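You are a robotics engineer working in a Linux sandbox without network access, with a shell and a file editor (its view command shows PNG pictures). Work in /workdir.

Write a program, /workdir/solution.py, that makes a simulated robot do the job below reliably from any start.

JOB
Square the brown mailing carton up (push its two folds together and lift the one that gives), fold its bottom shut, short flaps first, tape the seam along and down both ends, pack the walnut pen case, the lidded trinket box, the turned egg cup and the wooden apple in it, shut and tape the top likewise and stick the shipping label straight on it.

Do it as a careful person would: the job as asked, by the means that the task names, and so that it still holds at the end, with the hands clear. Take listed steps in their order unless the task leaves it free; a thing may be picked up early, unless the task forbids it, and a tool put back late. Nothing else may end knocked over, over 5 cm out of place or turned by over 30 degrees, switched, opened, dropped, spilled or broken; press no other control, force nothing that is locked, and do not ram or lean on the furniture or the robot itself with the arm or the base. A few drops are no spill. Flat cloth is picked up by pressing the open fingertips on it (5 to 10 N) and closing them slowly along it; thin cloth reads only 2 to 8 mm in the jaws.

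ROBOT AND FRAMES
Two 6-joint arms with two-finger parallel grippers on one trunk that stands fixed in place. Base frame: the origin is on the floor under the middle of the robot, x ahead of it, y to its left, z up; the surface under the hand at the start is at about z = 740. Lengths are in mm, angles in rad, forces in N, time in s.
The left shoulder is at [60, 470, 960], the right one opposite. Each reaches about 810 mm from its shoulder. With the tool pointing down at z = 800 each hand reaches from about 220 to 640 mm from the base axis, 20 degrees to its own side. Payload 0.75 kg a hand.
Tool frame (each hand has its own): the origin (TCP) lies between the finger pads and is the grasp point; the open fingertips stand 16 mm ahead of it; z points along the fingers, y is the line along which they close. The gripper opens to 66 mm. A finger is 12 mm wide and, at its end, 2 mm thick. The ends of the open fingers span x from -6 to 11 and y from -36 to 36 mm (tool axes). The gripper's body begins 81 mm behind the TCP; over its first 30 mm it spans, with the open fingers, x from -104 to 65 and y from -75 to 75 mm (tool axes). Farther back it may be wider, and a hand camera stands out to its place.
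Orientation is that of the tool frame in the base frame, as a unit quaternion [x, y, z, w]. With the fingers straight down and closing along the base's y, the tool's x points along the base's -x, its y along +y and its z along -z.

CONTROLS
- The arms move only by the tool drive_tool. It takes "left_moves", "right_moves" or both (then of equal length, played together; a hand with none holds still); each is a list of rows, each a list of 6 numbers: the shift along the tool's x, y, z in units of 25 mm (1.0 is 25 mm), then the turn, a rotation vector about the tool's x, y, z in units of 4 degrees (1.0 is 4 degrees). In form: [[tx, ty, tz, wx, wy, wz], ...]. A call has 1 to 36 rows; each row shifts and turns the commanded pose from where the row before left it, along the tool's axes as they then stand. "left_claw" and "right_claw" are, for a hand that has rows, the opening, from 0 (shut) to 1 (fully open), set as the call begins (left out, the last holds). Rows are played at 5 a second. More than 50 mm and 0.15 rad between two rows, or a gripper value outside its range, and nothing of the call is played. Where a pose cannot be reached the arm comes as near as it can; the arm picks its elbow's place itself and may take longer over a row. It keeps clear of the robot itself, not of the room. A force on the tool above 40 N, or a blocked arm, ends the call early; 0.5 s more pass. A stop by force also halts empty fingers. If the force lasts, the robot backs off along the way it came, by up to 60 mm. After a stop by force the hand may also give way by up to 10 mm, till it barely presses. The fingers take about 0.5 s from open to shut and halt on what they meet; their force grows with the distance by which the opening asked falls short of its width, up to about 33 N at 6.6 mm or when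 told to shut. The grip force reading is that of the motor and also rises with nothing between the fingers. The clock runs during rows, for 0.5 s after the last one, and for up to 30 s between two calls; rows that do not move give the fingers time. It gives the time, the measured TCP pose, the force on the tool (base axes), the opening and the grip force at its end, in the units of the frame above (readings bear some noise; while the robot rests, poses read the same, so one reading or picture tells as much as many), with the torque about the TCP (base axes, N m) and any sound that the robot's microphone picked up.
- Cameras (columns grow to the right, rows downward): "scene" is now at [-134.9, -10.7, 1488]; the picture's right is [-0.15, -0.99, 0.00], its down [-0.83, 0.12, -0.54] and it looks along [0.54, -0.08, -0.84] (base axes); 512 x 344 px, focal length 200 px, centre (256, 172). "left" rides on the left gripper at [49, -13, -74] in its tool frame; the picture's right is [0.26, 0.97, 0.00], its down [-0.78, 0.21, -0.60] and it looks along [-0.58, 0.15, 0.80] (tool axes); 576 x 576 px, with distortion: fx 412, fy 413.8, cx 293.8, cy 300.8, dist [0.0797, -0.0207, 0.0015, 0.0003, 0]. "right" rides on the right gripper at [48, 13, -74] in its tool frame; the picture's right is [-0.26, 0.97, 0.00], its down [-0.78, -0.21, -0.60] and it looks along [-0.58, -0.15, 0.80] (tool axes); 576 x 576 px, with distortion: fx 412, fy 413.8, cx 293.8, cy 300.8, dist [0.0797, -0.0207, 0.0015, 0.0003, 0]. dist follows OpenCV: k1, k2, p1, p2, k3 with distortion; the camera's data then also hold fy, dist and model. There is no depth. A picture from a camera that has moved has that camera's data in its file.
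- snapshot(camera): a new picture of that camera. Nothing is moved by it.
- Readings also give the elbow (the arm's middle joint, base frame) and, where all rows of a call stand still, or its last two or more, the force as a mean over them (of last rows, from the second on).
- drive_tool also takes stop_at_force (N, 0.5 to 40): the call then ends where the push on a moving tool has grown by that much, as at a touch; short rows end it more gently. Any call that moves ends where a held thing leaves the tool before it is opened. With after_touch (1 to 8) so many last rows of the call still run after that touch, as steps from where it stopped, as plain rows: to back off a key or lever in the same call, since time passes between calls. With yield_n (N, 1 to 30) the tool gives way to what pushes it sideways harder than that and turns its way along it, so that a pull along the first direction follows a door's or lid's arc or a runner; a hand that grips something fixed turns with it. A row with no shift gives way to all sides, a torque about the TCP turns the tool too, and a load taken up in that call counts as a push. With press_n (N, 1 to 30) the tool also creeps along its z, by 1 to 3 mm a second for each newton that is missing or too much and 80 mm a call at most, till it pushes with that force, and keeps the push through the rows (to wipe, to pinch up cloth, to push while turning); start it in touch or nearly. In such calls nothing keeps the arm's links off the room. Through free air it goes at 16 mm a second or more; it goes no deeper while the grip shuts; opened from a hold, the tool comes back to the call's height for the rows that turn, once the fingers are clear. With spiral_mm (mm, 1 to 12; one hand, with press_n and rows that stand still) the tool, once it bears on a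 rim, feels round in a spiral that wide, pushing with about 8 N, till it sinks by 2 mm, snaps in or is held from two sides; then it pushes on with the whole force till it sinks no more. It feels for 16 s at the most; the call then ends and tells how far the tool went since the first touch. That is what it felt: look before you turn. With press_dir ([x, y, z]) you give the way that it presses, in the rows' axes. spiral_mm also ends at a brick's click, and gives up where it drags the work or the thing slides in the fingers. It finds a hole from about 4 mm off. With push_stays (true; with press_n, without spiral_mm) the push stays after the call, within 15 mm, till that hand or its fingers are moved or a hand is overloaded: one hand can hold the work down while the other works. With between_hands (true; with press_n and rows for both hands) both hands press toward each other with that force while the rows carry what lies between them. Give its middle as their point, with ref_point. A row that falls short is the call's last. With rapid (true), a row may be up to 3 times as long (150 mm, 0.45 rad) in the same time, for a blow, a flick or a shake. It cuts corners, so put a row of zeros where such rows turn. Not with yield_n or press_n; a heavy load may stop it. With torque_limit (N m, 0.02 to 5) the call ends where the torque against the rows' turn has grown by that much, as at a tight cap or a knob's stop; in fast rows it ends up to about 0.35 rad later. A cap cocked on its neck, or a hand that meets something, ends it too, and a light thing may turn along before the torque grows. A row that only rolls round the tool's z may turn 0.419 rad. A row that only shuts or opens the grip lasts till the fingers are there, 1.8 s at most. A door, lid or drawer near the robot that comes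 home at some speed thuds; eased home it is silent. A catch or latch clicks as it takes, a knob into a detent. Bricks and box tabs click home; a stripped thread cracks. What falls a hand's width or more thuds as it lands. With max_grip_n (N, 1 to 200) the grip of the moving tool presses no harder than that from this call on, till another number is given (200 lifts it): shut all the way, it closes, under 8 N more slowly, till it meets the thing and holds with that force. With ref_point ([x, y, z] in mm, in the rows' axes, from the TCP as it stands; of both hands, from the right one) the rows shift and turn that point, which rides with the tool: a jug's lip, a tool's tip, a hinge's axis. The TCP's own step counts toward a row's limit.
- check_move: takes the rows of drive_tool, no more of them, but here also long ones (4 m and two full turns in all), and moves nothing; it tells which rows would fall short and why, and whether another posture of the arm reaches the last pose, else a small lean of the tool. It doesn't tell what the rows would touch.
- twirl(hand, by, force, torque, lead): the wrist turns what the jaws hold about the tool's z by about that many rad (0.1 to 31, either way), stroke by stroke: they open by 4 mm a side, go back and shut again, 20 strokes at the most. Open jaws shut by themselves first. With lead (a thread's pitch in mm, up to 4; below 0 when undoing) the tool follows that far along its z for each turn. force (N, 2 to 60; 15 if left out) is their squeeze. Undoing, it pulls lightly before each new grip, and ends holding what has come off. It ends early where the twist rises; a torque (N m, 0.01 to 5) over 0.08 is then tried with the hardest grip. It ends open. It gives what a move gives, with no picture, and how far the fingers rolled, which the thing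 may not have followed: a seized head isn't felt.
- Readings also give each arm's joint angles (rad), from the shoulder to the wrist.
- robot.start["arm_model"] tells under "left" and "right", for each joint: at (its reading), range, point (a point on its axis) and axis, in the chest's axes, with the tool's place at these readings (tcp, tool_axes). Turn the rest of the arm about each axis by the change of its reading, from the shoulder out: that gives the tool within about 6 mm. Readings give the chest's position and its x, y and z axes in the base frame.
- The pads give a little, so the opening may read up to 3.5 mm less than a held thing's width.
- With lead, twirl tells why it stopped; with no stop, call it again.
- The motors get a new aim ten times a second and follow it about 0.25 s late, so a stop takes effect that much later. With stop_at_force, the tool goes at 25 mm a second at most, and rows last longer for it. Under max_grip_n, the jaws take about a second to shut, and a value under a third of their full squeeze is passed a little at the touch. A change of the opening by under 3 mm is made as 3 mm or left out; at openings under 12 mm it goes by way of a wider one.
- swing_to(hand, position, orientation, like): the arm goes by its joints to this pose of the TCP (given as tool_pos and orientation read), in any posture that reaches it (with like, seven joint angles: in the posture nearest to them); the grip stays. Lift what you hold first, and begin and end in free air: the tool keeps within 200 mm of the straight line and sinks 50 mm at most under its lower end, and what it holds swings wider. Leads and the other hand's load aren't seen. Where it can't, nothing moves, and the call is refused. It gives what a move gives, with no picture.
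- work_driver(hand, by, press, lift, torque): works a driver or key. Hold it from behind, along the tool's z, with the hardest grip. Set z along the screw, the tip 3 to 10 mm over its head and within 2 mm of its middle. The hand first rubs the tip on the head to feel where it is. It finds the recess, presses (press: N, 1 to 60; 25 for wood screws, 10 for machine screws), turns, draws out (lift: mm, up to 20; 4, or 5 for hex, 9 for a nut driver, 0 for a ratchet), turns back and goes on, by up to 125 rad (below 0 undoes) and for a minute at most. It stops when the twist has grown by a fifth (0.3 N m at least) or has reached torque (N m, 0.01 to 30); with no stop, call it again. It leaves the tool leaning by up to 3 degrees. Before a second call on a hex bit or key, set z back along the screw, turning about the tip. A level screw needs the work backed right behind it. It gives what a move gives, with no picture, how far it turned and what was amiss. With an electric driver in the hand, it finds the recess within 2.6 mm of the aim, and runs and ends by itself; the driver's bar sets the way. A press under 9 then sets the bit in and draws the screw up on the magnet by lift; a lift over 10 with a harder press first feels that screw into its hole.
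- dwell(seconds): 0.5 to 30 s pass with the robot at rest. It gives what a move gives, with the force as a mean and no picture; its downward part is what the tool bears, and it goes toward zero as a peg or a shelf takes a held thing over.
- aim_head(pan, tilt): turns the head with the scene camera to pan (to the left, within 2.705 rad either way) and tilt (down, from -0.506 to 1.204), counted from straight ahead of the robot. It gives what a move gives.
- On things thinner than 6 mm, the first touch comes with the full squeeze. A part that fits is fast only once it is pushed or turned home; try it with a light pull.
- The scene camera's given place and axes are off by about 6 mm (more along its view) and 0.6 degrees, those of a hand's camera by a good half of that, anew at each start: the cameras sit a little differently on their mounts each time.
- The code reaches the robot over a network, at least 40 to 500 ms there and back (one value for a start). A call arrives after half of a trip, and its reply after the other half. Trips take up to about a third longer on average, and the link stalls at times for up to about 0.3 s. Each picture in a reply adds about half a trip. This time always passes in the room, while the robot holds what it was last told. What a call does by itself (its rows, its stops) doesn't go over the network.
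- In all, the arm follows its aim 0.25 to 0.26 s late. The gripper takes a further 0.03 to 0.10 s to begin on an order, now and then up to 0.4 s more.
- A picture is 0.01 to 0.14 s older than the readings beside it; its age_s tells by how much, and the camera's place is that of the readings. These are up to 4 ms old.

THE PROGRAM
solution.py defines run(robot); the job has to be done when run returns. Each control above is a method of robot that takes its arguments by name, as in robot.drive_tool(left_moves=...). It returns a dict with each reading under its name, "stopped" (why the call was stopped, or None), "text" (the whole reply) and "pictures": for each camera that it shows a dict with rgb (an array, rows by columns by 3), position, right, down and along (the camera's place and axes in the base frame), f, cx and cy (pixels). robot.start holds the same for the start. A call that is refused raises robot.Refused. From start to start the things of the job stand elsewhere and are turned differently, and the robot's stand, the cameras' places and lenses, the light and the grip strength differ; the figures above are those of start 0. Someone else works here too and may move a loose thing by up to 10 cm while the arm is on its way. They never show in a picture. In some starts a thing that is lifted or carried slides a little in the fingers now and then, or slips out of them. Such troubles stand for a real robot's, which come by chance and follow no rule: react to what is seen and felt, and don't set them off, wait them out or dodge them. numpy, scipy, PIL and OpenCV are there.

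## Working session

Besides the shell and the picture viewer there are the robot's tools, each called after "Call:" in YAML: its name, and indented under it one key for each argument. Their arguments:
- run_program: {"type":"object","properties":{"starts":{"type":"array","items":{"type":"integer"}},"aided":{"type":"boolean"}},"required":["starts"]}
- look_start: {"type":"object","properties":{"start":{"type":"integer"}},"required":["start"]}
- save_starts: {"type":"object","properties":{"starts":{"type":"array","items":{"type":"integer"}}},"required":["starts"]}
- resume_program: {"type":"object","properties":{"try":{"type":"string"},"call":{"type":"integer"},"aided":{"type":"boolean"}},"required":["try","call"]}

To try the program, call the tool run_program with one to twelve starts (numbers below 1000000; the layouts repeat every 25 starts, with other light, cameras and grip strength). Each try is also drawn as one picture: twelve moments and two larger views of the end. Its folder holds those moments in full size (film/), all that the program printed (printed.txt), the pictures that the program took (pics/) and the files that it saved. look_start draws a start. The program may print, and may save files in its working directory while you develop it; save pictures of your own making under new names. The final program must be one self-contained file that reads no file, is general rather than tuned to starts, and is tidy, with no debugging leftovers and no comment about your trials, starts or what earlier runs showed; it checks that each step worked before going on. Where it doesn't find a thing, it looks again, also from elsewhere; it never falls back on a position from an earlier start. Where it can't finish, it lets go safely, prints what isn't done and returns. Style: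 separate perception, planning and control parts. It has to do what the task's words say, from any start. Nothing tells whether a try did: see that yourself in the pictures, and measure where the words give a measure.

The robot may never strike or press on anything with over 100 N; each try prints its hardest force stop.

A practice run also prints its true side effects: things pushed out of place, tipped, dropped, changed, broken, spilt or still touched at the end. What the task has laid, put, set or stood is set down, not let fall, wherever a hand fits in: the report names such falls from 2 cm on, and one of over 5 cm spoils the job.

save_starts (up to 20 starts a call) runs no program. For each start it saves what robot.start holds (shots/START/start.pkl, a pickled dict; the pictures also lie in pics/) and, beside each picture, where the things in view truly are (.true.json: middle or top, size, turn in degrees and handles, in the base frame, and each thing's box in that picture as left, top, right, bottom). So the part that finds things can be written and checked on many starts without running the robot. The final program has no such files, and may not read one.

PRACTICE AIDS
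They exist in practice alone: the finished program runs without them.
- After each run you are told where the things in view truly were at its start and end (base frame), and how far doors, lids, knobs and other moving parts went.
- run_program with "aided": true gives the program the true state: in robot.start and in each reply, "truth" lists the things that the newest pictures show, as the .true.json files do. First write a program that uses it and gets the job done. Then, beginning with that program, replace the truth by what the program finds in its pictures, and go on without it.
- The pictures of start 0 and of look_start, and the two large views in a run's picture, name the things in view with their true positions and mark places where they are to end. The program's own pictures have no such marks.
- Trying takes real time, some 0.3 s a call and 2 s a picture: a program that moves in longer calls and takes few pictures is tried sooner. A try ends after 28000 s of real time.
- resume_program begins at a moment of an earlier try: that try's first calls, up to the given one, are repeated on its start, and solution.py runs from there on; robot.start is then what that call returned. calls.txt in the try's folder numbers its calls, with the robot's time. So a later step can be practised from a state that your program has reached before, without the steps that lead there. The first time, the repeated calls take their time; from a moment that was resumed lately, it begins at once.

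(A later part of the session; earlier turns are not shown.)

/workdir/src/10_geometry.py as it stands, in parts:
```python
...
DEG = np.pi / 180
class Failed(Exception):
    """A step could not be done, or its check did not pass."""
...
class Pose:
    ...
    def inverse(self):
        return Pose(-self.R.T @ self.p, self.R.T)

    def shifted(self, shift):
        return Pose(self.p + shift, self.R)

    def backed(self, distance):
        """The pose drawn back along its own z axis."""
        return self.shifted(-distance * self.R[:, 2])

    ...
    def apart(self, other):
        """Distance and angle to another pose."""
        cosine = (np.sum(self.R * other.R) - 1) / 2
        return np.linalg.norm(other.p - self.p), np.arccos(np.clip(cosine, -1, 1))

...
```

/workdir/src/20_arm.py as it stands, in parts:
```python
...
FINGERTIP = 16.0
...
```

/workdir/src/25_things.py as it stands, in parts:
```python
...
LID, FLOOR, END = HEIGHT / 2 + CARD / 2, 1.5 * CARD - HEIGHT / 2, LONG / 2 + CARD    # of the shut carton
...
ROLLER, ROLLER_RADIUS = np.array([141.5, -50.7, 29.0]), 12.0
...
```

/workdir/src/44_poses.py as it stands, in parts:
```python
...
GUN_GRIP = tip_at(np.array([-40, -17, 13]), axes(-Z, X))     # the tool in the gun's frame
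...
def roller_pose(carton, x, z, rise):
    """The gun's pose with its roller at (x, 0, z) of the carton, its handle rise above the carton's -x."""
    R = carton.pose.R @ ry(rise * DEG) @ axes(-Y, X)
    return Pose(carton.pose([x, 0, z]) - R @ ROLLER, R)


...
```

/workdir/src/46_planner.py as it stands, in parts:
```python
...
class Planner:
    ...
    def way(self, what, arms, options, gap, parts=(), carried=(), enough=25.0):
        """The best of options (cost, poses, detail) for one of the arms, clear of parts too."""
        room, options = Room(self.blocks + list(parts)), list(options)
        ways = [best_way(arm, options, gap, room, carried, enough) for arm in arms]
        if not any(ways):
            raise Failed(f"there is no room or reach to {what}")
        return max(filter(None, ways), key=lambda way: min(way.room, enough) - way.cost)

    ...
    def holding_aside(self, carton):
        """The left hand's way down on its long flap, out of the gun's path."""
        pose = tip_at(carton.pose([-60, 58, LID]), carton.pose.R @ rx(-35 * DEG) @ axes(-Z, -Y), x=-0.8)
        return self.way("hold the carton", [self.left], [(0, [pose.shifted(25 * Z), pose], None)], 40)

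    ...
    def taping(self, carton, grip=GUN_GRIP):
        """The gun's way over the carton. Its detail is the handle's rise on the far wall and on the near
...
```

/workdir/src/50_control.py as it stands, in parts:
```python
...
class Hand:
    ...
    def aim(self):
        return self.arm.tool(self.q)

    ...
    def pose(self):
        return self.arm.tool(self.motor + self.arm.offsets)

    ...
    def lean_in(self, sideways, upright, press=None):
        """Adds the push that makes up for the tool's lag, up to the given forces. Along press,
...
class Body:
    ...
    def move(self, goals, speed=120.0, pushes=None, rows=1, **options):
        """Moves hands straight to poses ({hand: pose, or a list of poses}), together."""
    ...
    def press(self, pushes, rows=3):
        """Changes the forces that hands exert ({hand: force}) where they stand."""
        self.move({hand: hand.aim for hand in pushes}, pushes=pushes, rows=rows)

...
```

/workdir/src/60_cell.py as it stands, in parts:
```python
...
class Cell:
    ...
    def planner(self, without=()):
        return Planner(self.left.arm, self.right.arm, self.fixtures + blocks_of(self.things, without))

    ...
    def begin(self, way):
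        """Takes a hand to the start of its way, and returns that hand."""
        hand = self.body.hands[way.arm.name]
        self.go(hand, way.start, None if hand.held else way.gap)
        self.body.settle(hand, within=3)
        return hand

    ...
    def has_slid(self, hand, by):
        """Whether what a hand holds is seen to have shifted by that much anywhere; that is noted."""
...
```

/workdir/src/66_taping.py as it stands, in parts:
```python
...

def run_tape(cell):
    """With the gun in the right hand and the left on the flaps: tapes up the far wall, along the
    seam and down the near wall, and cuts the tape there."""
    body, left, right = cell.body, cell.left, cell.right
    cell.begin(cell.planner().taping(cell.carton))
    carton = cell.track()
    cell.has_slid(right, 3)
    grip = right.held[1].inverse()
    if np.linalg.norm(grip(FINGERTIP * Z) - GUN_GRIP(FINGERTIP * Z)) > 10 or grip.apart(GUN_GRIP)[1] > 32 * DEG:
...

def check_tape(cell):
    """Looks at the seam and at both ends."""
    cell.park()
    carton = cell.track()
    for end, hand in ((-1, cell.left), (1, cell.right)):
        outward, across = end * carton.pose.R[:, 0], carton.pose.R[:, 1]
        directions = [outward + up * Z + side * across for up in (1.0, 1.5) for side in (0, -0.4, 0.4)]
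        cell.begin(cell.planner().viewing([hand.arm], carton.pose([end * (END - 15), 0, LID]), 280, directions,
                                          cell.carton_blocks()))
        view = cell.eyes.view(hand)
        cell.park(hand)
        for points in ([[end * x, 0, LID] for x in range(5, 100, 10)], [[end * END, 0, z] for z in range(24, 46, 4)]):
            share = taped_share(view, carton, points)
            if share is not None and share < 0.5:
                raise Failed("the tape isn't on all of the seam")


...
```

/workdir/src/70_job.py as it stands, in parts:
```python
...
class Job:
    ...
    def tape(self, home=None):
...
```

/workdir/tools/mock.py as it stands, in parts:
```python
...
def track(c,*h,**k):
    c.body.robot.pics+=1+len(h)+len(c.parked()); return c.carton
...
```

```bash
cd /workdir && cat tools/lg.sh tools/mv.sh; for s in 0 2 4 6 8 10; do echo == $s; grep -E "STEP|PRINT" runs/067_start$s/log.txt | cut -c1-150; done
```

```text
#!/bin/sh
# lg.sh run_start from to [all]: log lines between two calls
awk -v a=$2 -v b=$3 '$1>=a && $1<=b' /workdir/runs/$(echo $1 | sed 's/_/_start/')*/log.txt | { if [ -z "$4" ]; then grep -v '^[0-9]* t[0-9]' | grep -v '^[0-9]* snap \(left\|right\)' | grep -v 'SIGHT .* None True'; else grep -- "$4"; fi; } | sed 's/array//g; s/  */ /g' | cut -c1-${W:-200}
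#!/bin/sh
# mv.sh run_start from to: all log lines, compact
awk -v a=$2 -v b=$3 '$1>=a && $1<=b' /workdir/runs/$(echo $1 | sed 's/_/_start/')*/log.txt | grep -v '^[0-9]* snap \(left\|right\)' | sed -E 's/<[a-z_]+:[0-9]+//; s/ t[0-9]+ / /; s/array//g; s/ +/ /g; s/\[ /[/g; s/ \]/]/g; s/ push \[-?0. -?0. -?0.\]//g; s/(-?[0-9]+)\.[0-9]?/\1/g; s/ \|/|/g' | cut -c1-${W:-190}
== 0
0 STEP 0 look round t0
43 STEP 1 make room t100
178 STEP 2 square the carton up t318
227 STEP 3 stand it bottom up t405
249 STEP 4 fold the bottom shut t439
350 STEP 5 tape the bottom t579
458 STEP 6 tip the carton over t778
484 STEP 7 stand it upright t830
506 STEP 8 spread the flaps t864
544 STEP 9 pack the pen case t924
586 STEP 10 pack the trinket box t991
615 STEP 11 pack the egg cup t1040
642 STEP 12 pack the apple t1085
667 STEP 13 raise the flaps t1125
708 STEP 14 fold the top shut t1192
806 STEP 15 tape the top t1330
822 PRINT Trouble with the step 'tape the top': the flaps don't go down.
822 PRINT failed at call 822
844 PRINT Trouble with the step 'tape the top': the flaps don't go down.
844 PRINT failed at call 844
874 PRINT Trouble with the step 'tape the top': there is no room or reach to tape the seam.
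874 PRINT failed at call 874
916 PRINT Trouble with the step 'tape the top': there is no room or reach to tape the seam.
916 PRINT failed at call 916
916 PRINT ended at call 916
== 2
0 STEP 0 look round t0
42 STEP 1 make room t90
186 STEP 2 square the carton up t319
236 STEP 3 stand it bottom up t405
258 STEP 4 fold the bottom shut t438
356 STEP 5 tape the bottom t571
466 STEP 6 tip the carton over t768
494 STEP 7 stand it upright t822
514 STEP 8 spread the flaps t852
551 PRINT Trouble with the step 'spread the flaps': the flaps don't stay spread.
551 PRINT failed at call 551
585 STEP 9 pack the pen case t966
636 PRINT Trouble with the step 'pack the pen case': the pen case isn't to be seen.
636 PRINT failed at call 636
659 PRINT Trouble with the step 'pack the pen case': the pen case isn't to be seen.
659 PRINT failed at call 659
682 PRINT Trouble with the step 'pack the pen case': the pen case isn't to be seen.
682 PRINT failed at call 682
682 PRINT ended at call 682
== 4
0 STEP 0 look round t0
51 STEP 1 make room t127
131 STEP 2 square the carton up t259
181 PRINT Trouble with the step 'square the carton up': there is no room or reach to lift the right fold.
181 PRINT failed at call 181
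186 PRINT Trouble with the step 'square the carton up': there is no room or reach to lift the right fold.
186 PRINT failed at call 186
191 PRINT Trouble with the step 'square the carton up': there is no room or reach to lift the right fold.
191 PRINT failed at call 191
196 PRINT Trouble with the step 'square the carton up': there is no room or reach to lift the right fold.
196 PRINT failed at call 196
196 PRINT ended at call 196
== 6
0 STEP 0 look round t0
42 STEP 1 make room t90
173 STEP 2 square the carton up t302
223 STEP 3 stand it bottom up t392
247 STEP 4 fold the bottom shut t428
341 STEP 5 tape the bottom t568
450 STEP 6 tip the carton over t771
478 STEP 7 stand it upright t826
500 STEP 8 spread the flaps t860
541 STEP 9 pack the pen case t924
618 STEP 10 pack the trinket box t1079
643 STEP 11 pack the egg cup t1124
671 STEP 12 pack the apple t1175
692 STEP 13 raise the flaps t1212
732 STEP 14 fold the top shut t1279
831 STEP 15 tape the top t1420
859 PRINT Trouble with the step 'tape the top': there is no room or reach to tape the seam.
859 PRINT failed at call 859
901 PRINT Trouble with the step 'tape the top': there is no room or reach to tape the seam.
901 PRINT failed at call 901
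951 PRINT Trouble with the step 'tape the top': there is no room or reach to tape the seam.
951 PRINT failed at call 951
973 PRINT Trouble with the step 'tape the top': there is no room or reach to hold the flaps down.
973 PRINT failed at call 973
973 PRINT ended at call 973
== 8
0 STEP 0 look round t0
43 STEP 1 make room t96
169 STEP 2 square the carton up t330
218 STEP 3 stand it bottom up t428
240 STEP 4 fold the bottom shut t468
334 STEP 5 tape the bottom t622
441 PRINT Trouble with the step 'tape the bottom': the tape isn't on all of the seam.
441 PRINT failed at call 441
547 PRINT Trouble with the step 'tape the bottom': the tape isn't on all of the seam.
547 PRINT failed at call 547
655 PRINT Trouble with the step 'tape the bottom': the tape isn't on all of the seam.
655 PRINT failed at call 655
761 PRINT Trouble with the step 'tape the bottom': the tape isn't on all of the seam.
761 PRINT failed at call 761
761 PRINT ended at call 761
== 10
0 STEP 0 look round t0
42 STEP 1 make room t81
121 PRINT Trouble with the step 'make room': the fingers missed the apple.
121 PRINT failed at call 121
132 STEP 2 square the carton up t219
181 STEP 3 stand it bottom up t301
204 STEP 4 fold the bottom shut t332
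301 STEP 5 tape the bottom t460
403 PRINT Trouble with the step 'tape the bottom': the tape isn't on all of the seam.
403 PRINT failed at call 403
511 PRINT Trouble with the step 'tape the bottom': the tape isn't on all of the seam.
511 PRINT failed at call 511
616 PRINT Trouble with the step 'tape the bottom': the tape isn't on all of the seam.
616 PRINT failed at call 616
616 PRINT ended at call 616
```

```bash
cd /workdir && echo == 0; W=150 tools/mv.sh 067_0 385 445; echo == 8; W=150 tools/mv.sh 067_8 372 425
```

```text
== 0
385 HELD (([-0, 0 , 1]), ([-0 , -1, 0])) 0s
385 WAY tape the seam room 27 cost 6 right
386 run_tape:2612| l [300 -18 930] lag [-0 -0 -0] F [1 -1 20] push [-2 1 -16] gap 33
387 roll:2609| r [435 -173 859] lag [3 2 6] F [-4 0 -2] push [-0 -0 -0] gap 21
388 roll:2609| r [434 -168 863] lag [1 0 0] F [-2 0 -1] push [0 0 0] gap 21
389 roll:2609| r [436 -167 861] lag [-1 0 -0] F [0 0 -4] push [1 1 0] gap 21
390 TEXT heard: rip
390 roll:2609| r [429 -161 861] lag [3 -1 0] F [7 -4 -6] push [-3 6 0] gap 21
391 roll:2609| r [428 -161 861] lag [3 -1 0] F [7 -4 -7] push [-2 7 0] gap 21
392 roll:2609| r [429 -160 865] lag [2 -2 2] F [5 -3 -8] push [-0 6 0] gap 21
393 roll:2609| r [429 -161 875] lag [3 -2 1] F [7 -3 -9] push [-0 6 1] gap 21
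394 TEXT heard: rip
394 roll:2609| r [429 -160 885] lag [3 -2 1] F [4 -4 -9] push [-0 6 1] gap 21
395 roll:2609| r [429 -160 896] lag [2 -3 -2] F [5 -1 -8] push [0 6 1] gap 21
396 roll:2609| r [428 -159 901] lag [3 -3 0] F [6 -2 -7] push [0 6 0] gap 21
397 roll:2609| r [428 -159 909] lag [3 -4 0] F [6 -2 -6] push [0 6 0] gap 21
398 TEXT heard: rip
398 run_tape:2625| r [420 -148 926] lag [7 -10 -8] F [6 0 -4] push [1 5 2] gap 21
399 run_tape:2625| r [412 -141 927] lag [15 -17 -7] F [2 0 -6] push [1 6 2] gap 21
400 run_tape:2631| r [411 -141 926] lag [0 -0 -0] F [3 1 -1] push [3 3 -4] gap 21
401 roll:2609| r [410 -140 925] lag [-1 3 0] F [4 2 0] push [3 3 -8] gap 21
402 roll:2609| r [407 -138 925] lag [1 1 0] F [1 0 0] push [4 4 -8] gap 21
403 run_tape:2633| r [407 -138 925] lag [1 1 0] F [1 1 0] push [3 3 -8] gap 21
404 run_tape:2635| l [300 -17 956] lag [-0 -1 4] F [0 -1 -2] gap 33
404 WAY hold the carton room 59 cost 0 left
405 begin:1974| l [362 16 946] lag [-0 -1 6] F [-5 4 0] gap 39
406 settle:1895| l [361 15 951] lag [-0 -0 0] F [1 0 -1] gap 39
407 run_tape:2638| l [361 16 927] lag [0 -1 0] F [1 2 9] gap 39
408 run_tape:2639| l [361 16 927] lag [0 -1 0] F [0 3 20] push [-0 -0 -18] gap 39
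409 TEXT heard: rip
409 roll:2609| r [409 -137 926] lag [-1 0 -0] F [-2 -3 0] push [4 4 -5] gap 21
410 roll:2609| r [410 -137 927] lag [-2 0 -1] F [-2 -3 2] push [4 4 -5] gap 21
411 TEXT heard: rip
411 roll:2609| r [399 -126 926] lag [-4 4 -0] F [-1 -3 1] push [3 3 -5] gap 21
412 TEXT heard: rip
412 roll:2609| r [378 -100 926] lag [-3 0 -0] F [0 -3 1] push [2 4 -5] gap 21
413 TEXT heard: rip
413 roll:2609| r [353 -74 926] lag [-1 0 0] F [-1 -4 2] push [1 4 -5] gap 21
414 TEXT heard: rip
414 roll:2609| r [329 -47 926] lag [-1 -0 -0] F [0 -4 2] push [1 4 -5] gap 21
415 TEXT heard: rip
415 roll:2609| r [310 -25 925] lag [-2 -0 0] F [0 -5 3] push [1 4 -5] gap 21
416 TEXT heard: rip
416 roll:2609| r [293 -6 925] lag [-2 -0 0] F [0 -5 1] push [0 3 -5] gap 21
417 TEXT heard: rip
417 roll:2609| r [285 -0 924] lag [-0 0 1] F [1 -4 3] push [-0 2 -5] gap 21
418 roll:2609| r [270 14 918] lag [6 -4 2] F [1 -4 -2] push [-0 3 0] gap 21
419 roll:2609| r [271 17 917] lag [-0 -0 -2] F [-1 -4 -2] push [0 2 0] gap 21
420 roll:2609| r [268 19 896] lag [2 -3 5] F [0 -4 -4] push [0 1 0] gap 21
421 TEXT heard: rip
421 roll:2609| r [270 18 894] lag [0 -3 -1] F [-4 5 -2] push [3 -2 1] gap 21
422 roll:2609| r [271 17 882] lag [0 -1 -1] F [-4 5 -3] push [2 -2 1] gap 21
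423 TEXT heard: rip
423 roll:2609| r [271 17 867] lag [0 -1 0] F [-3 4 -3] push [2 -2 0] gap 21
424 roll:2609| r [271 17 856] lag [0 -1 0] F [-3 2 -1] push [1 -3 1] gap 21
425 roll:2609| r [273 14 854] lag [-1 1 3] F [-3 7 -6] push [1 -3 1] gap 21
426 roll:2609| r [274 14 855] lag [-3 1 2] F [-2 9 -6] push [1 -3 2] gap 22
427 TEXT heard: snap
427 roll:2609| r [273 15 862] lag [-1 0 -4] F [-3 8 -3] push [0 -4 3] gap 22
428 run_tape:2652| r [240 49 866] lag [-2 3 5] F [1 -4 -4] gap 22
429 run_tape:2654| r [200 96 1102] lag [-1 -1 9] F [-1 1 -7] gap 22
430 run_tape:2655| l [361 16 927] lag [0 -0 0] F [-4 4 7] gap 39
431 run_tape:2656| l [400 50 997] lag [-0 -1 3] F [-6 5 -2] gap 39
432 park:1993| l [331 325 1187] lag [0 0 0] F [3 0 3] gap 39
433 claw:1900| l [331 325 1186] lag [0 0 0] F [2 -1 1] gap 65
433 WAY take the tape gun room 14 cost 3 right
434 lay_gun:2206| r [396 114 1062] lag [-4 1 8] F [-2 -4 -2] gap 21
436 lay_gun:2206| r [526 -614 904] lag [0 3 4] F [-3 2 -4] gap 21
437 settle:1895| r [526 -610 904] lag [0 0 3] F [1 -1 -7] gap 21
438 settle:1895| r [527 -610 905] lag [0 0 2] F [2 -2 -6] gap 21
439 settle:1895| r [527 -610 907] lag [0 0 0] F [9 -6 -6] gap 21
440 snap scene lbf=90
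441 HELD (([-0, 0 , -0]), ([-0 , -1, 0])) 0s
442 lay_gun:2210| r [494 -572 799] lag [3 3 1] F [5 -2 -4] gap 21
443 lay_gun:2212| r [486 -570 769] lag [4 3 0] F [5 -2 -2] gap 21
444 lay_gun:2214| r [486 -570 769] lag [4 3 0] F [5 -2 -2] gap 21
445 claw:1900| r [486 -570 769] lag [4 3 0] F [0 1 -1] gap 49
== 8
372 roll:2609| r [426 -169 862] lag [4 -1 -0] F [9 -6 -7] push [-4 5 1] gap 21
373 roll:2609| r [426 -169 862] lag [4 -1 -0] F [9 -5 -8] push [-3 6 0] gap 21
374 roll:2609| r [426 -169 863] lag [4 -1 4] F [6 -3 -8] push [-1 5 0] gap 21
375 TEXT heard: rip
375 roll:2609| r [426 -168 874] lag [3 -3 2] F [6 -3 -8] push [-1 6 1] gap 21
376 TEXT heard: rip
376 roll:2609| r [426 -167 887] lag [3 -3 -0] F [6 -3 -8] push [-1 6 2] gap 21
377 roll:2609| r [425 -167 896] lag [4 -4 -2] F [7 -2 -6] push [-0 5 2] gap 21
378 roll:2609| r [423 -165 900] lag [6 -5 1] F [6 -2 -7] push [-0 5 1] gap 22
379 roll:2609| r [421 -165 908] lag [8 -5 1] F [7 -2 -6] push [-0 5 1] gap 22
380 run_tape:2625| r [420 -162 915] lag [4 -4 2] F [7 -2 -6] push [0 5 2] gap 22
381 run_tape:2625| r [419 -161 916] lag [5 -5 3] F [3 -2 -6] push [-0 5 2] gap 22
382 run_tape:2625| r [419 -160 921] lag [5 -6 0] F [2 -2 -7] push [-0 5 2] gap 22
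383 TEXT heard: rip
383 run_tape:2625| r [414 -154 929] lag [11 -12 -6] F [2 -2 -5] push [-0 6 2] gap 22
384 run_tape:2631| r [419 -163 919] lag [-6 7 6] F [5 -1 -1] push [2 3 -4] gap 21
385 roll:2609| r [416 -162 919] lag [-12 15 6] F [7 -2 2] push [2 4 -8] gap 22
386 roll:2609| r [404 -150 920] lag [-0 3 5] F [6 -1 1] push [0 7 -8] gap 23
387 run_tape:2633| r [407 -157 917] lag [-2 9 8] F [2 0 0] push [2 3 -8] gap 23
388 run_tape:2635| l [287 -39 960] lag [-0 0 -0] F [0 -1 -2] gap 33
388 WAY hold the carton room 60 cost 0 left
389 begin:1974| l [341 2 948] lag [1 -2 4] F [-2 2 0] gap 40
390 settle:1895| l [341 -1 957] lag [0 1 -4] F [3 -2 -1] gap 40
391 settle:1895| l [341 0 953] lag [0 -0 -0] F [-2 2 1] gap 40
392 run_tape:2638| l [343 -0 927] lag [-1 -0 -0] F [1 -2 2] gap 40
393 run_tape:2639| l [344 0 927] lag [-2 -0 0] F [3 -3 18] push [-0 -0 -18] gap 40
394 roll:2609| r [401 -147 914] lag [2 0 11] F [3 3 -4] push [5 6 -5] gap 21
395 roll:2609| r [400 -149 915] lag [3 2 10] F [0 -2 -3] push [6 7 -5] gap 21
396 roll:2609| r [395 -139 922] lag [-5 5 3] F [-1 -4 -2] push [8 8 -5] gap 21
397 roll:2609| r [369 -114 924] lag [-1 1 1] F [-1 -3 0] push [7 9 -5] gap 21
398 roll:2609| r [342 -91 923] lag [-1 1 2] F [0 -3 -1] push [7 9 -5] gap 21
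399 TEXT heard: snap
399 roll:2609| r [317 -64 923] lag [-2 -2 2] F [0 -4 -1] push [6 9 -5] gap 21
400 roll:2609| r [299 -46 923] lag [-5 0 2] F [0 -4 0] push [5 8 -5] gap 21
401 TEXT heard: rip
401 roll:2609| r [280 -29 923] lag [-5 0 2] F [1 -4 0] push [4 7 -5] gap 21
402 TEXT heard: rip
402 roll:2609| r [268 -20 921] lag [-1 -1 4] F [0 -4 1] push [2 6 -5] gap 21
403 roll:2609| r [260 -13 922] lag [-2 -0 -1] F [2 -5 -3] push [1 5 1] gap 21
404 roll:2609| r [255 -8 921] lag [-3 0 -6] F [1 -4 -1] push [1 5 1] gap 21
405 TEXT heard: rip
405 roll:2609| r [253 -5 916] lag [-2 -2 -14] F [2 -3 1] push [0 4 -0] gap 22
406 TEXT heard: rip
406 roll:2609| r [269 -21 906] lag [-16 12 -12] F [-1 2 2] push [4 -0 -3] gap 22
407 roll:2609| r [267 -22 888] lag [-15 13 -6] F [-1 1 3] push [4 -0 -6] gap 24
408 roll:2609| r [267 -22 871] lag [-15 13 -3] F [0 2 4] push [4 -0 -8] gap 26
409 TEXT heard: rip
409 roll:2609| r [269 -22 862] lag [-17 13 -4] F [0 2 4] push [4 0 -9] gap 27
410 TEXT heard: rip
410 run_tape:2652| r [237 10 884] lag [-21 14 -12] F [0 3 2] gap 27
411 run_tape:2654| r [176 64 1102] lag [-2 1 11] F [0 0 -6] gap 22
412 run_tape:2655| l [344 0 927] lag [-2 -0 0] F [-2 2 6] gap 40
413 run_tape:2656| l [381 38 1001] lag [-4 -0 -0] F [1 -1 -2] gap 40
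414 park:1993| l [332 328 1188] lag [-0 -2 -1] F [3 0 2] gap 40
415 claw:1900| l [332 328 1188] lag [0 -3 -0] F [2 -1 2] gap 66
415 WAY take the tape gun room 26 cost 0 right
416 TEXT heard: snap
416 lay_gun:2206| r [334 36 1127] lag [-1 2 13] F [0 2 -6] gap 21
418 lay_gun:2206| r [426 -563 901] lag [0 0 6] F [-4 2 -4] gap 21
419 settle:1895| r [427 -563 904] lag [-0 0 3] F [4 -2 -6] gap 21
420 settle:1895| r [427 -562 905] lag [0 0 2] F [3 -1 -6] gap 21
421 settle:1895| r [427 -562 908] lag [0 -0 -0] F [2 0 -6] gap 21
422 snap scene lbf=90 rbf=90 rtf=0 rw=90
423 HELD (([0, 0 , 3]), ([0 , -4, -0])) 1s
423 WAY take the tape gun room 19 cost 0 right
424 lay_gun:2206| r [421 -561 905] lag [2 -1 3] F [5 -2 -6] gap 21
425 settle:1895| r [422 -562 906] lag [1 -0 1] F [0 0 -7] gap 21
```

```bash
cd /workdir && W=130 tools/mv.sh 067_10 346 383; echo; W=130 tools/mv.sh 067_10 466 490
```

```text
346 roll:2609| r [431 -164 861] lag [5 -3 0] F [8 -3 -7] push [-4 5 0] gap 21
347 roll:2609| r [431 -163 864] lag [5 -4 3] F [7 -2 -8] push [-3 4 0] gap 21
348 TEXT heard: rip
348 roll:2609| r [431 -163 875] lag [5 -4 1] F [6 -2 -8] push [-3 4 1] gap 21
349 roll:2609| r [431 -163 886] lag [4 -4 0] F [5 -3 -8] push [-3 4 1] gap 21
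350 roll:2609| r [431 -163 896] lag [5 -4 -2] F [7 -1 -8] push [-2 3 1] gap 21
351 roll:2609| r [431 -163 902] lag [5 -4 -0] F [7 -1 -6] push [-2 3 1] gap 21
352 roll:2609| r [430 -163 910] lag [6 -4 -0] F [7 -1 -5] push [-2 3 0] gap 21
353 TEXT heard: rip
353 run_tape:2625| r [415 -145 925] lag [16 -17 -8] F [5 1 -5] push [-1 3 2] gap 21
354 run_tape:2631| r [410 -146 924] lag [3 -1 1] F [3 0 -2] push [0 1 -4] gap 21
355 roll:2609| r [409 -147 923] lag [0 2 2] F [3 1 1] push [1 1 -8] gap 21
356 roll:2609| r [409 -147 924] lag [0 2 2] F [3 0 1] push [2 2 -8] gap 21
357 run_tape:2633| r [408 -147 924] lag [1 2 1] F [3 3 -1] push [0 1 -8] gap 21
358 run_tape:2635| l [289 -39 957] lag [0 -0 3] F [1 0 -2] gap 34
358 WAY hold the carton room 60 cost 0 left
359 begin:1974| l [342 2 947] lag [0 -1 4] F [0 0 1] gap 40
360 settle:1895| l [343 0 951] lag [-0 -0 1] F [0 -1 -2] gap 40
361 run_tape:2638| l [344 0 927] lag [-0 -0 -0] F [1 1 5] gap 40
362 run_tape:2639| l [344 0 927] lag [-0 -0 0] F [1 -1 19] push [-0 -0 -18] gap 40
363 TEXT heard: rip
363 roll:2609| r [407 -143 924] lag [2 -1 1] F [2 3 -2] push [2 2 -5] gap 21
364 TEXT heard: rip
364 roll:2609| r [409 -146 925] lag [0 1 0] F [1 0 1] push [3 3 -5] gap 21
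365 roll:2609| r [394 -132 925] lag [-0 0 0] F [0 -3 -1] push [3 3 -5] gap 21
366 roll:2609| r [372 -112 925] lag [-0 0 0] F [0 -3 -1] push [3 3 -5] gap 21
367 roll:2609| r [345 -89 925] lag [0 0 0] F [0 -3 -1] push [3 3 -5] gap 21
368 TEXT heard: snap
368 roll:2609| r [321 -68 925] lag [-3 1 0] F [0 -4 0] push [3 4 -5] gap 21
369 roll:2609| r [296 -47 925] lag [-0 0 0] F [0 -2 -1] push [3 4 -5] gap 21
370 roll:2609| r [279 -29 924] lag [-2 -0 1] F [0 -3 0] push [3 4 -5] gap 21
371 TEXT heard: rip
371 roll:2609| r [270 -23 925] lag [-1 -0 0] F [1 -3 0] push [2 3 -5] gap 21
372 roll:2609| r [259 -13 921] lag [0 -3 -0] F [0 -2 -3] push [1 3 0] gap 21
373 roll:2609| r [252 -8 914] lag [0 -1 0] F [1 -4 -3] push [1 2 0] gap 21
374 roll:2609| r [252 -7 900] lag [1 -3 1] F [0 -2 -2] push [1 1 0] gap 21
375 roll:2609| r [253 -10 894] lag [1 -0 -0] F [-2 3 -1] push [3 -1 0] gap 21
376 roll:2609| r [253 -10 882] lag [0 -0 -0] F [-3 2 -2] push [3 -1 0] gap 21
377 TEXT heard: snap, rip
377 roll:2609| r [253 -10 868] lag [0 -0 -0] F [-3 2 -2] push [3 -1 0] gap 21
378 roll:2609| r [253 -10 857] lag [0 -0 0] F [-3 2 -3] push [3 -1 0] gap 21
379 run_tape:2652| r [215 18 866] lag [0 3 5] F [-1 4 -6] gap 21
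380 run_tape:2654| r [170 60 1108] lag [1 -0 5] F [1 1 -7] gap 21
381 run_tape:2655| l [343 0 927] lag [-0 0 -0] F [-2 4 6] gap 40
382 run_tape:2656| l [378 41 999] lag [-1 -1 1] F [0 0 -2] gap 40
383 park:1993| l [329 325 1187] lag [2 -0 0] F [3 0 2] gap 40

466 roll:2609| r [393 -130 926] lag [-0 1 -0] F [-1 -3 -1] push [2 2 -5] gap 21
467 roll:2609| r [371 -110 926] lag [-1 1 -0] F [-1 -3 -1] push [2 2 -5] gap 21
468 roll:2609| r [342 -86 925] lag [0 -0 0] F [0 -3 0] push [2 3 -5] gap 21
469 TEXT heard: snap
469 roll:2609| r [319 -65 925] lag [-2 0 0] F [0 -3 1] push [2 3 -5] gap 21
470 TEXT heard: rip
470 roll:2609| r [294 -45 925] lag [-0 0 0] F [0 -3 0] push [1 2 -5] gap 21
471 roll:2609| r [275 -29 925] lag [-0 0 0] F [0 -3 0] push [1 3 -5] gap 21
472 TEXT heard: rip
472 roll:2609| r [267 -21 925] lag [-0 -0 0] F [1 -3 0] push [1 3 -5] gap 21
473 roll:2609| r [256 -12 921] lag [1 -1 -0] F [1 -3 -2] push [1 2 0] gap 21
474 roll:2609| r [250 -6 913] lag [0 -1 1] F [1 -3 -3] push [1 2 -0] gap 21
475 roll:2609| r [250 -5 901] lag [0 -2 0] F [0 -4 -3] push [1 1 0] gap 21
476 TEXT heard: rip
476 roll:2609| r [251 -7 895] lag [0 -1 -1] F [-4 4 -3] push [3 -1 0] gap 21
477 roll:2609| r [250 -8 880] lag [0 -0 1] F [-4 3 -2] push [3 -1 0] gap 21
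478 TEXT heard: rip
478 roll:2609| r [250 -8 867] lag [1 -0 0] F [-4 4 -1] push [3 -1 0] gap 21
479 roll:2609| r [250 -8 859] lag [0 -0 -2] F [-4 3 -3] push [3 -1 0] gap 21
480 run_tape:2652| r [212 20 868] lag [1 3 3] F [0 5 -7] gap 21
481 run_tape:2654| r [168 59 1107] lag [0 -0 3] F [0 1 -7] gap 21
482 run_tape:2655| l [341 4 927] lag [-0 -1 -0] F [0 2 4] gap 40
483 run_tape:2656| l [376 44 1001] lag [-1 -2 0] F [0 -1 -2] gap 40
484 park:1993| l [330 326 1189] lag [2 -1 -1] F [3 0 2] gap 40
485 claw:1900| l [329 327 1188] lag [2 -1 -0] F [2 0 1] gap 66
485 WAY take the tape gun room 40 cost 0 right
486 TEXT heard: snap
486 lay_gun:2206| r [337 53 1151] lag [0 0 2] F [-2 -3 -5] gap 21
488 lay_gun:2206| r [452 -550 907] lag [0 -1 1] F [1 0 -2] gap 21
489 settle:1895| r [453 -551 907] lag [-0 -0 1] F [-4 2 -3] gap 21
490 settle:1895| r [453 -551 907] lag [-0 0 1] F [1 0 -6] gap 21
```

```bash
cd /workdir && cat tools/ed.py && python3 - <<'E'
import re
p='src/66_taping.py'; s=open(p).read()
a=s.index('def run_tape'); b=s.index('def check_tape')
new='''class TapeRun:
    """One strip of tape, laid by the right hand with the gun while the left presses on the flaps.
    A stage of it is the roller's x and z in the carton's frame, and the rise of the gun's handle.
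    The gun is heard to rip for every few centimetres that stick, and to snap where the tape parts."""

    OUT, TOP = END + ROLLER_RADIUS, LID + ROLLER_RADIUS

    def __init__(self, cell):
        self.cell, self.body, self.hand = cell, cell.body, cell.right
        cell.begin(cell.planner().taping(cell.carton))
        self.carton = cell.track()
        cell.has_slid(self.hand, 3)
        self.grip = self.hand.held[1].inverse()
        if (np.linalg.norm(self.grip(FINGERTIP * Z) - GUN_GRIP(FINGERTIP * Z)) > 10
                or self.grip.apart(GUN_GRIP)[1] > 32 * DEG):
            raise Failed("the tape gun has slid in the fingers")
        self.way = cell.planner().taping(self.carton, self.grip)
        self.ahead, self.across = -self.carton.pose.R[:, 0], self.carton.pose.R[:, 1]
        self.hand.point = self.hand.held[1](ROLLER)

    @property
    def roller(self):
        return self.carton.pose.inverse()(self.hand.pose(self.hand.point))

    def shift(self, stage, push, rows=2):
        """Goes to a stage with the given push, keeping what it takes to stay over the seam."""
        sideways = self.hand.push @ self.across * self.across
        self.body.move({self.hand: roller_pose(self.carton, *stage) @ self.grip}, 40, rows=rows,
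                       pushes={self.hand: push + sideways})

    def roll(self, stages, press=None):
        """Goes through stages, pressing the roller on with press. Returns what was heard."""
        self.body.sounds = ""
        for stage in stages:
            self.hand.lean_in(12, 12, press)
            self.body.move({self.hand: roller_pose(self.carton, *stage) @ self.grip}, 60, rows=2)
        return self.body.sounds

    def up_far_wall(self):
        out, rise, left = self.OUT, self.way.detail[0], self.cell.left
        self.body.press({left: left.push * [1, 1, 0] - 16 * Z}, 2)
        for force, low in ((7, 0), (9, -5), (11, -7)):
            self.roll([(out + 10, 4, rise - 15), (out + 6, 2, rise), (out + 4, 0, rise)])
            if "rip" in (self.roll([(out, low, rise)] * 2, force * self.ahead)
                         + self.roll([(out, z, rise) for z in (6, 15, 25)], (force - 1.5) * self.ahead)):
                self.roll([(out, 32, rise - 12), (out, 40, 128), (out, 48, 120)], 4.5 * self.ahead)
                return
            self.shift((out + 12, 25, rise), 0 * Z, 3)
        raise Failed("the tape doesn't catch")

    def over_far_edge(self):
        """Lets the roller jump the ends of the long flaps, on which it would hook."""
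        for k in range(12):
            self.shift((114, min(56 + 2 * k, 68), 115), (3.5 + 0.5 * k) * self.ahead + 2 * Z)
            if self.roller[0] < 94:
                self.shift((min(self.roller[0], 88), self.TOP, 105), 2 * self.ahead - 4 * Z)
                self.roll([(85, self.TOP, 95), (85, self.TOP, 90)], -8 * Z)
                self.shift((85, self.TOP, 90), -8 * Z)
                if self.roller[0] < 96 and self.roller[2] > self.TOP - 4.5:
                    return
        raise Failed("the roller doesn't get over the edge")

    def along_seam(self):
        body, left, force = self.body, self.cell.left, 8
        body.move({left: left.aim.shifted(30 * Z)}, 40, pushes={left: 0 * Z})
        aside = self.cell.planner().holding_aside(self.carton)
        self.cell.begin(aside)
        body.move({left: aside[1]}, 40)
        body.press({left: -18 * Z}, 4)
        self.roll([(85, self.TOP, 70), (85, self.TOP, 55), (70, self.TOP, 55)], -force * Z)
        for x in range(38, -91, -32):
            heard = self.roll([(x, self.TOP, 55)], -force * Z)
            if "snap" in heard:
                raise Failed("the tape has torn")
            force = min(force + 1.5 * ("rip" not in heard), 11)
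        self.roll([(-100, self.TOP, 42)], -6 * Z)

    def down_near_wall(self):
        """Feels for the edge, rolls down and tilts the blade into the tape."""
        out, rise = self.OUT, self.way.detail[1]
        self.hand.push[2] = 0
        self.roll([(-112, 59, rise + 12), (-out - 1, 53, rise + 5)])
        for beyond in (3, 3, 3, 8, 13, 18, 23, 28):
            if self.roller[0] > 4 - out or self.roller[2] > 57:
                self.roll([(-out - beyond, 52, rise + 5)])
        out = max(out, -self.roller[0] - 3)
        self.roll([(-out - 1, 42, rise)])
        if "snap" in self.roll([(-out, z, rise) for z in (36, 26, 16, 6, -4)], -5.5 * self.ahead):
            raise Failed("the tape has torn")
        cut = any("snap" in self.roll([(-out, -4, angle)], -4 * self.ahead) for angle in (38, 46, 55, 62, 68))
        self.body.move({self.hand: self.way[-1]}, 30, pushes={self.hand: 0 * Z})
        if not cut:
            raise Failed("the blade doesn't cut the tape")

    def lay(self):
        body, left = self.body, self.cell.left
        self.up_far_wall()
        self.over_far_edge()
        self.along_seam()
        self.down_near_wall()
        self.hand.point = np.zeros(3)
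        body.move({self.hand: self.way[-1].shifted(60 * Z)}, 50)
        body.press({left: 0 * Z}, 2)
        body.move({left: left.aim.backed(90)})


'''
open(p,'w').write(s[:a]+new+s[b:])
E
grep -n "run_tape" src/* tools/*.py ex/dev.py; cat tools/mock.py
```

```text
def sub(f,a,b,n=1):
    import glob
    f=glob.glob('/workdir/src/%s*'%f)[0] if f[0].isdigit() else f
    s=open(f).read(); assert s.count(a)>=1,('missing',f,a); assert n==0 or s.count(a)==n,(f,a,s.count(a)); open(f,'w').write(s.replace(a,b))
src/70_job.py:59:        run_tape(cell)
"""kinematic stand-in with perfect perception: mock.py [-v] layouts..  checks planning, rows and unplanned collisions"""
import sys,pickle,glob,time,traceback,os
exec(compile(''.join(open(f).read() for f in sorted(glob.glob('/workdir/src/*.py'))),'/workdir/solution.py','exec'))
np.set_printoptions(precision=1, suppress=True, linewidth=220)
V='-v' in sys.argv; L=pickle.load(open('/workdir/tmp/lay2.pkl','rb')); LAST=os.environ.get('LAST'); JIT=int(os.environ.get('JIT',0))
class Mock:
    class Refused(Exception): pass
    def __init__(s,lay):
        s.q=dict(lay['q']); s.gap={h:66. for h in HANDS}; s.A={h:Arm(h) for h in HANDS}; s.t=s.n=s.pics=0; s.start=s.rep(); s.cpu=time.process_time(); s.most=0
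    def rep(s):
        r=dict(stopped=None,text='',time=s.t,heard='rip')
        for h in HANDS:
            P=s.A[h].tool(s.q[h]); r[h+'_tool_pos']=P.p; r[h+'_orientation']=Rotation.from_matrix(P.R).as_quat(); r[h+'_joint angles']=np.insert(s.q[h],2,0); r[h+'_finger_gap']=s.gap[h]; r[h+'_force']=-s.cell.body.hands[h].push if hasattr(s,'cell') else [0,0,0]
        return r
    def drive_tool(s,**a):
        n=set(); s.n+=1
        for h in HANDS:
            if h+'_moves' not in a: continue
            assert 1<=len(a[h+'_moves'])<=36; n.add(len(a[h+'_moves'])); hand=s.cell.body.hands[h]; s.q[h]=hand.goal.copy()
            if hand.point.any() and abs(hand.push[2]-2)<1e-6: s.q[h]+=hand.arm.torques(hand.q,hand.push*[1,1,0],hand.aim(hand.point))/JOINT_STIFFNESS
            if h+'_claw' in a:
                s.gap[h]=a[h+'_claw']*66
                if s.gap[h]==0:
                    f=sys._getframe(1); names=[]
                    while f: names.append(f.f_code.co_name); name=f.f_locals.get('name') if f.f_code.co_name=='grip_on' else locals().get('name'); f=f.f_back
                    if 'claw' in names: s.gap[h]=THINGS[name].width-1 if 'grip_on' in names else 0 if 'stick_label' in names else 3
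            for r in a[h+'_moves']: assert np.linalg.norm(r[:3])<=2 and np.linalg.norm(r[3:])*4*DEG<=.15
        assert len(n)==1; s.t+=.2*n.pop()+.5
        return s.rep()
    def swing_to(s,hand,position,orientation,like): s.q[hand]=np.delete(like,2); s.t+=3; s.n+=1; return s.rep()
    def aim_head(s,**k): return s.rep()
    def dwell(s,**k): return s.rep()
def where():
    f,out=sys._getframe(2),[]
    while f and len(out)<2:
        if f.f_code.co_name not in('follow','move','press','travel','go','alone','trace','<lambda>','<dictcomp>'): out.append('%s:%d'%(f.f_code.co_name,f.f_lineno))
        f=f.f_back
    return '<'.join(out)
_follow=Body.follow; SEEN=set()
def follow(b,paths,claws=None,*a,**k):
    cell=b.robot.cell; n=max(map(len,paths.values())); w=where()
    for i in range(0,n,2):
        B={h:arm_balls(h.arm,paths[h][min(i,len(paths[h])-1)] if h in paths else h.q,hand_balls((claws or {}).get(h,h.gap) or h.gap,h.carried)) for h in b.hands.values()}
        hits=[('arms',ball_gap(*B.values())+4)]
        for h in paths:
            hits+=[(h.name+' '+nm,Room(THINGS[nm].blocks_at(p)).clearance(B[h])+3) for nm,p in cell.things.items() if not(nm=='label' and 'stick' in w or nm=='pen case' and 'rake' in w)]+[(h.name+' fixture',Room(cell.fixtures).clearance(B[h])+3),(h.name+' limit',100*(h.arm.spare(paths[h][min(i,len(paths[h])-1)])+.01))]
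        for nm,c in hits:
            if c<0 and (nm,w) not in SEEN: SEEN.add((nm,w)); print('   HIT',nm,round(c),w)
    if b.right in paths and b.right.held and b.right.held[0]=='tape gun' and 'begin' in w+'begin'*('lay_gun' in w and sys._getframe(1).f_code.co_name=='travel'):
        gz=max(abs(b.right.arm.tool(q).R[2,2]) for q in paths[b.right])
        if V or gz>.66: print('   gz %.2f'%gz,len(paths[b.right]),w)
    return _follow(b,paths,claws,*a,**k)
Body.follow=follow
def calibrate_(c):
    body=c.body; lay=body.robot.lay; flat=lay['F']
    body.follow({hand: joint_path(hand.arm, [hand.q, PARKED[name]]) for name, hand in body.hands.items()})
    if JIT:
        for h in body.hands.values(): h.arm.errors=np.clip(RNG.normal(size=12),-1.8,1.8)*ERROR_SPREAD
    c.carton,c.table=lying_carton(flat,FLAT_LEAN),lay['table']
def sight(c,name,view,anywhere=False):
    c.things.setdefault(name,c.body.robot.lay['T'][name]); return True
def track(c,*h,**k):
    c.body.robot.pics+=1+len(h)+len(c.parked()); return c.carton
Cell.calibrate,Cell.sight,Cell.track=calibrate_,sight,track
def view(e,h=None): e.body.robot.pics+=1
Cell.has_slid=lambda *a:False; Eyes.view=view; taped_share=lambda *a:1
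if os.path.exists('/workdir/tools/mock_more.py'): exec(open('/workdir/tools/mock_more.py').read())
_mv=Planner.moving
def mv(p,*a,**k):
    t=time.process_time(); r=_mv(p,*a,**k)
    if V: print('   moving',r and [(w.arm.name, round(w.room), w.detail.p[:2].round().tolist(), round(np.arccos(-w[1].R[2, 2]) / DEG)) for w in r], '%.1fs' % (time.process_time()-t))
    return r
Planner.moving=mv
_rk=Planner.raking
def rk(p,*a):
    r=_rk(p,*a)
    if 'approach' in where(): print('   rake',r and (round(r[0].room),round(np.arccos(-r[0][1].R[2,2])/DEG),round((r[0].detail[-1].yaw-r[0].detail[0].yaw)/DEG)))
    return r
Planner.raking=rk
_pw=plan_workplace
def plan_workplace(*a):
    t=time.process_time(); r=_pw(*a); print('   workplace',[(*p.p[:2].round().astype(int).tolist(),round(p.yaw/DEG)) for p in r[0]] or 'as is 0',r[2],'%.0fs'%(time.process_time()-t)); return r
for s in [int(a) for a in sys.argv[1:] if a[0]!='-'] or range(25):
    RNG=np.random.default_rng(s+100*JIT); lay=dict(L[s]); J=lambda v:on_table(*(np.array(v)+(JIT>0)*RNG.normal(size=3)*[2,2,.01]))
    lay['F']=J(lay['flat']); lay['T']={n:J(v) for n,v in lay['things'].items()}; m=Mock(lay); m.lay=lay; job=Job(m); m.cell=job.cell; SEEN.clear(); t0=time.process_time(); print('LAYOUT',s,flush=True)
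    for what,step in job.steps():
        t=time.process_time()
        try: step()
        except Failed as e:
            print('  FAILED',what,':',e,'@',' > '.join('%s:%d'%(f.name,f.lineno) for f in traceback.extract_tb(sys.exc_info()[2])[1:]),flush=True); TILES.append(picture(job.cell)); cv2.putText(TILES[-1],'%d %s'%(s,what),(2,14),0,.5,(0,0,0),1); break
        if V: print('  ',what,'calls',m.n,'t%.0f cpu %.0f'%(m.t,time.process_time()-t),flush=True)
        if what==LAST: break
    else: print('  OK calls',m.n,'pics',m.pics,'t %.0f cpu %.0f'%(m.t,time.process_time()-t0),flush=True)
if TILES:
    sys.path.append('/workdir/tools'); from mont import mont; mont(TILES[:12],'/workdir/tmp/m.png',3,1)
```

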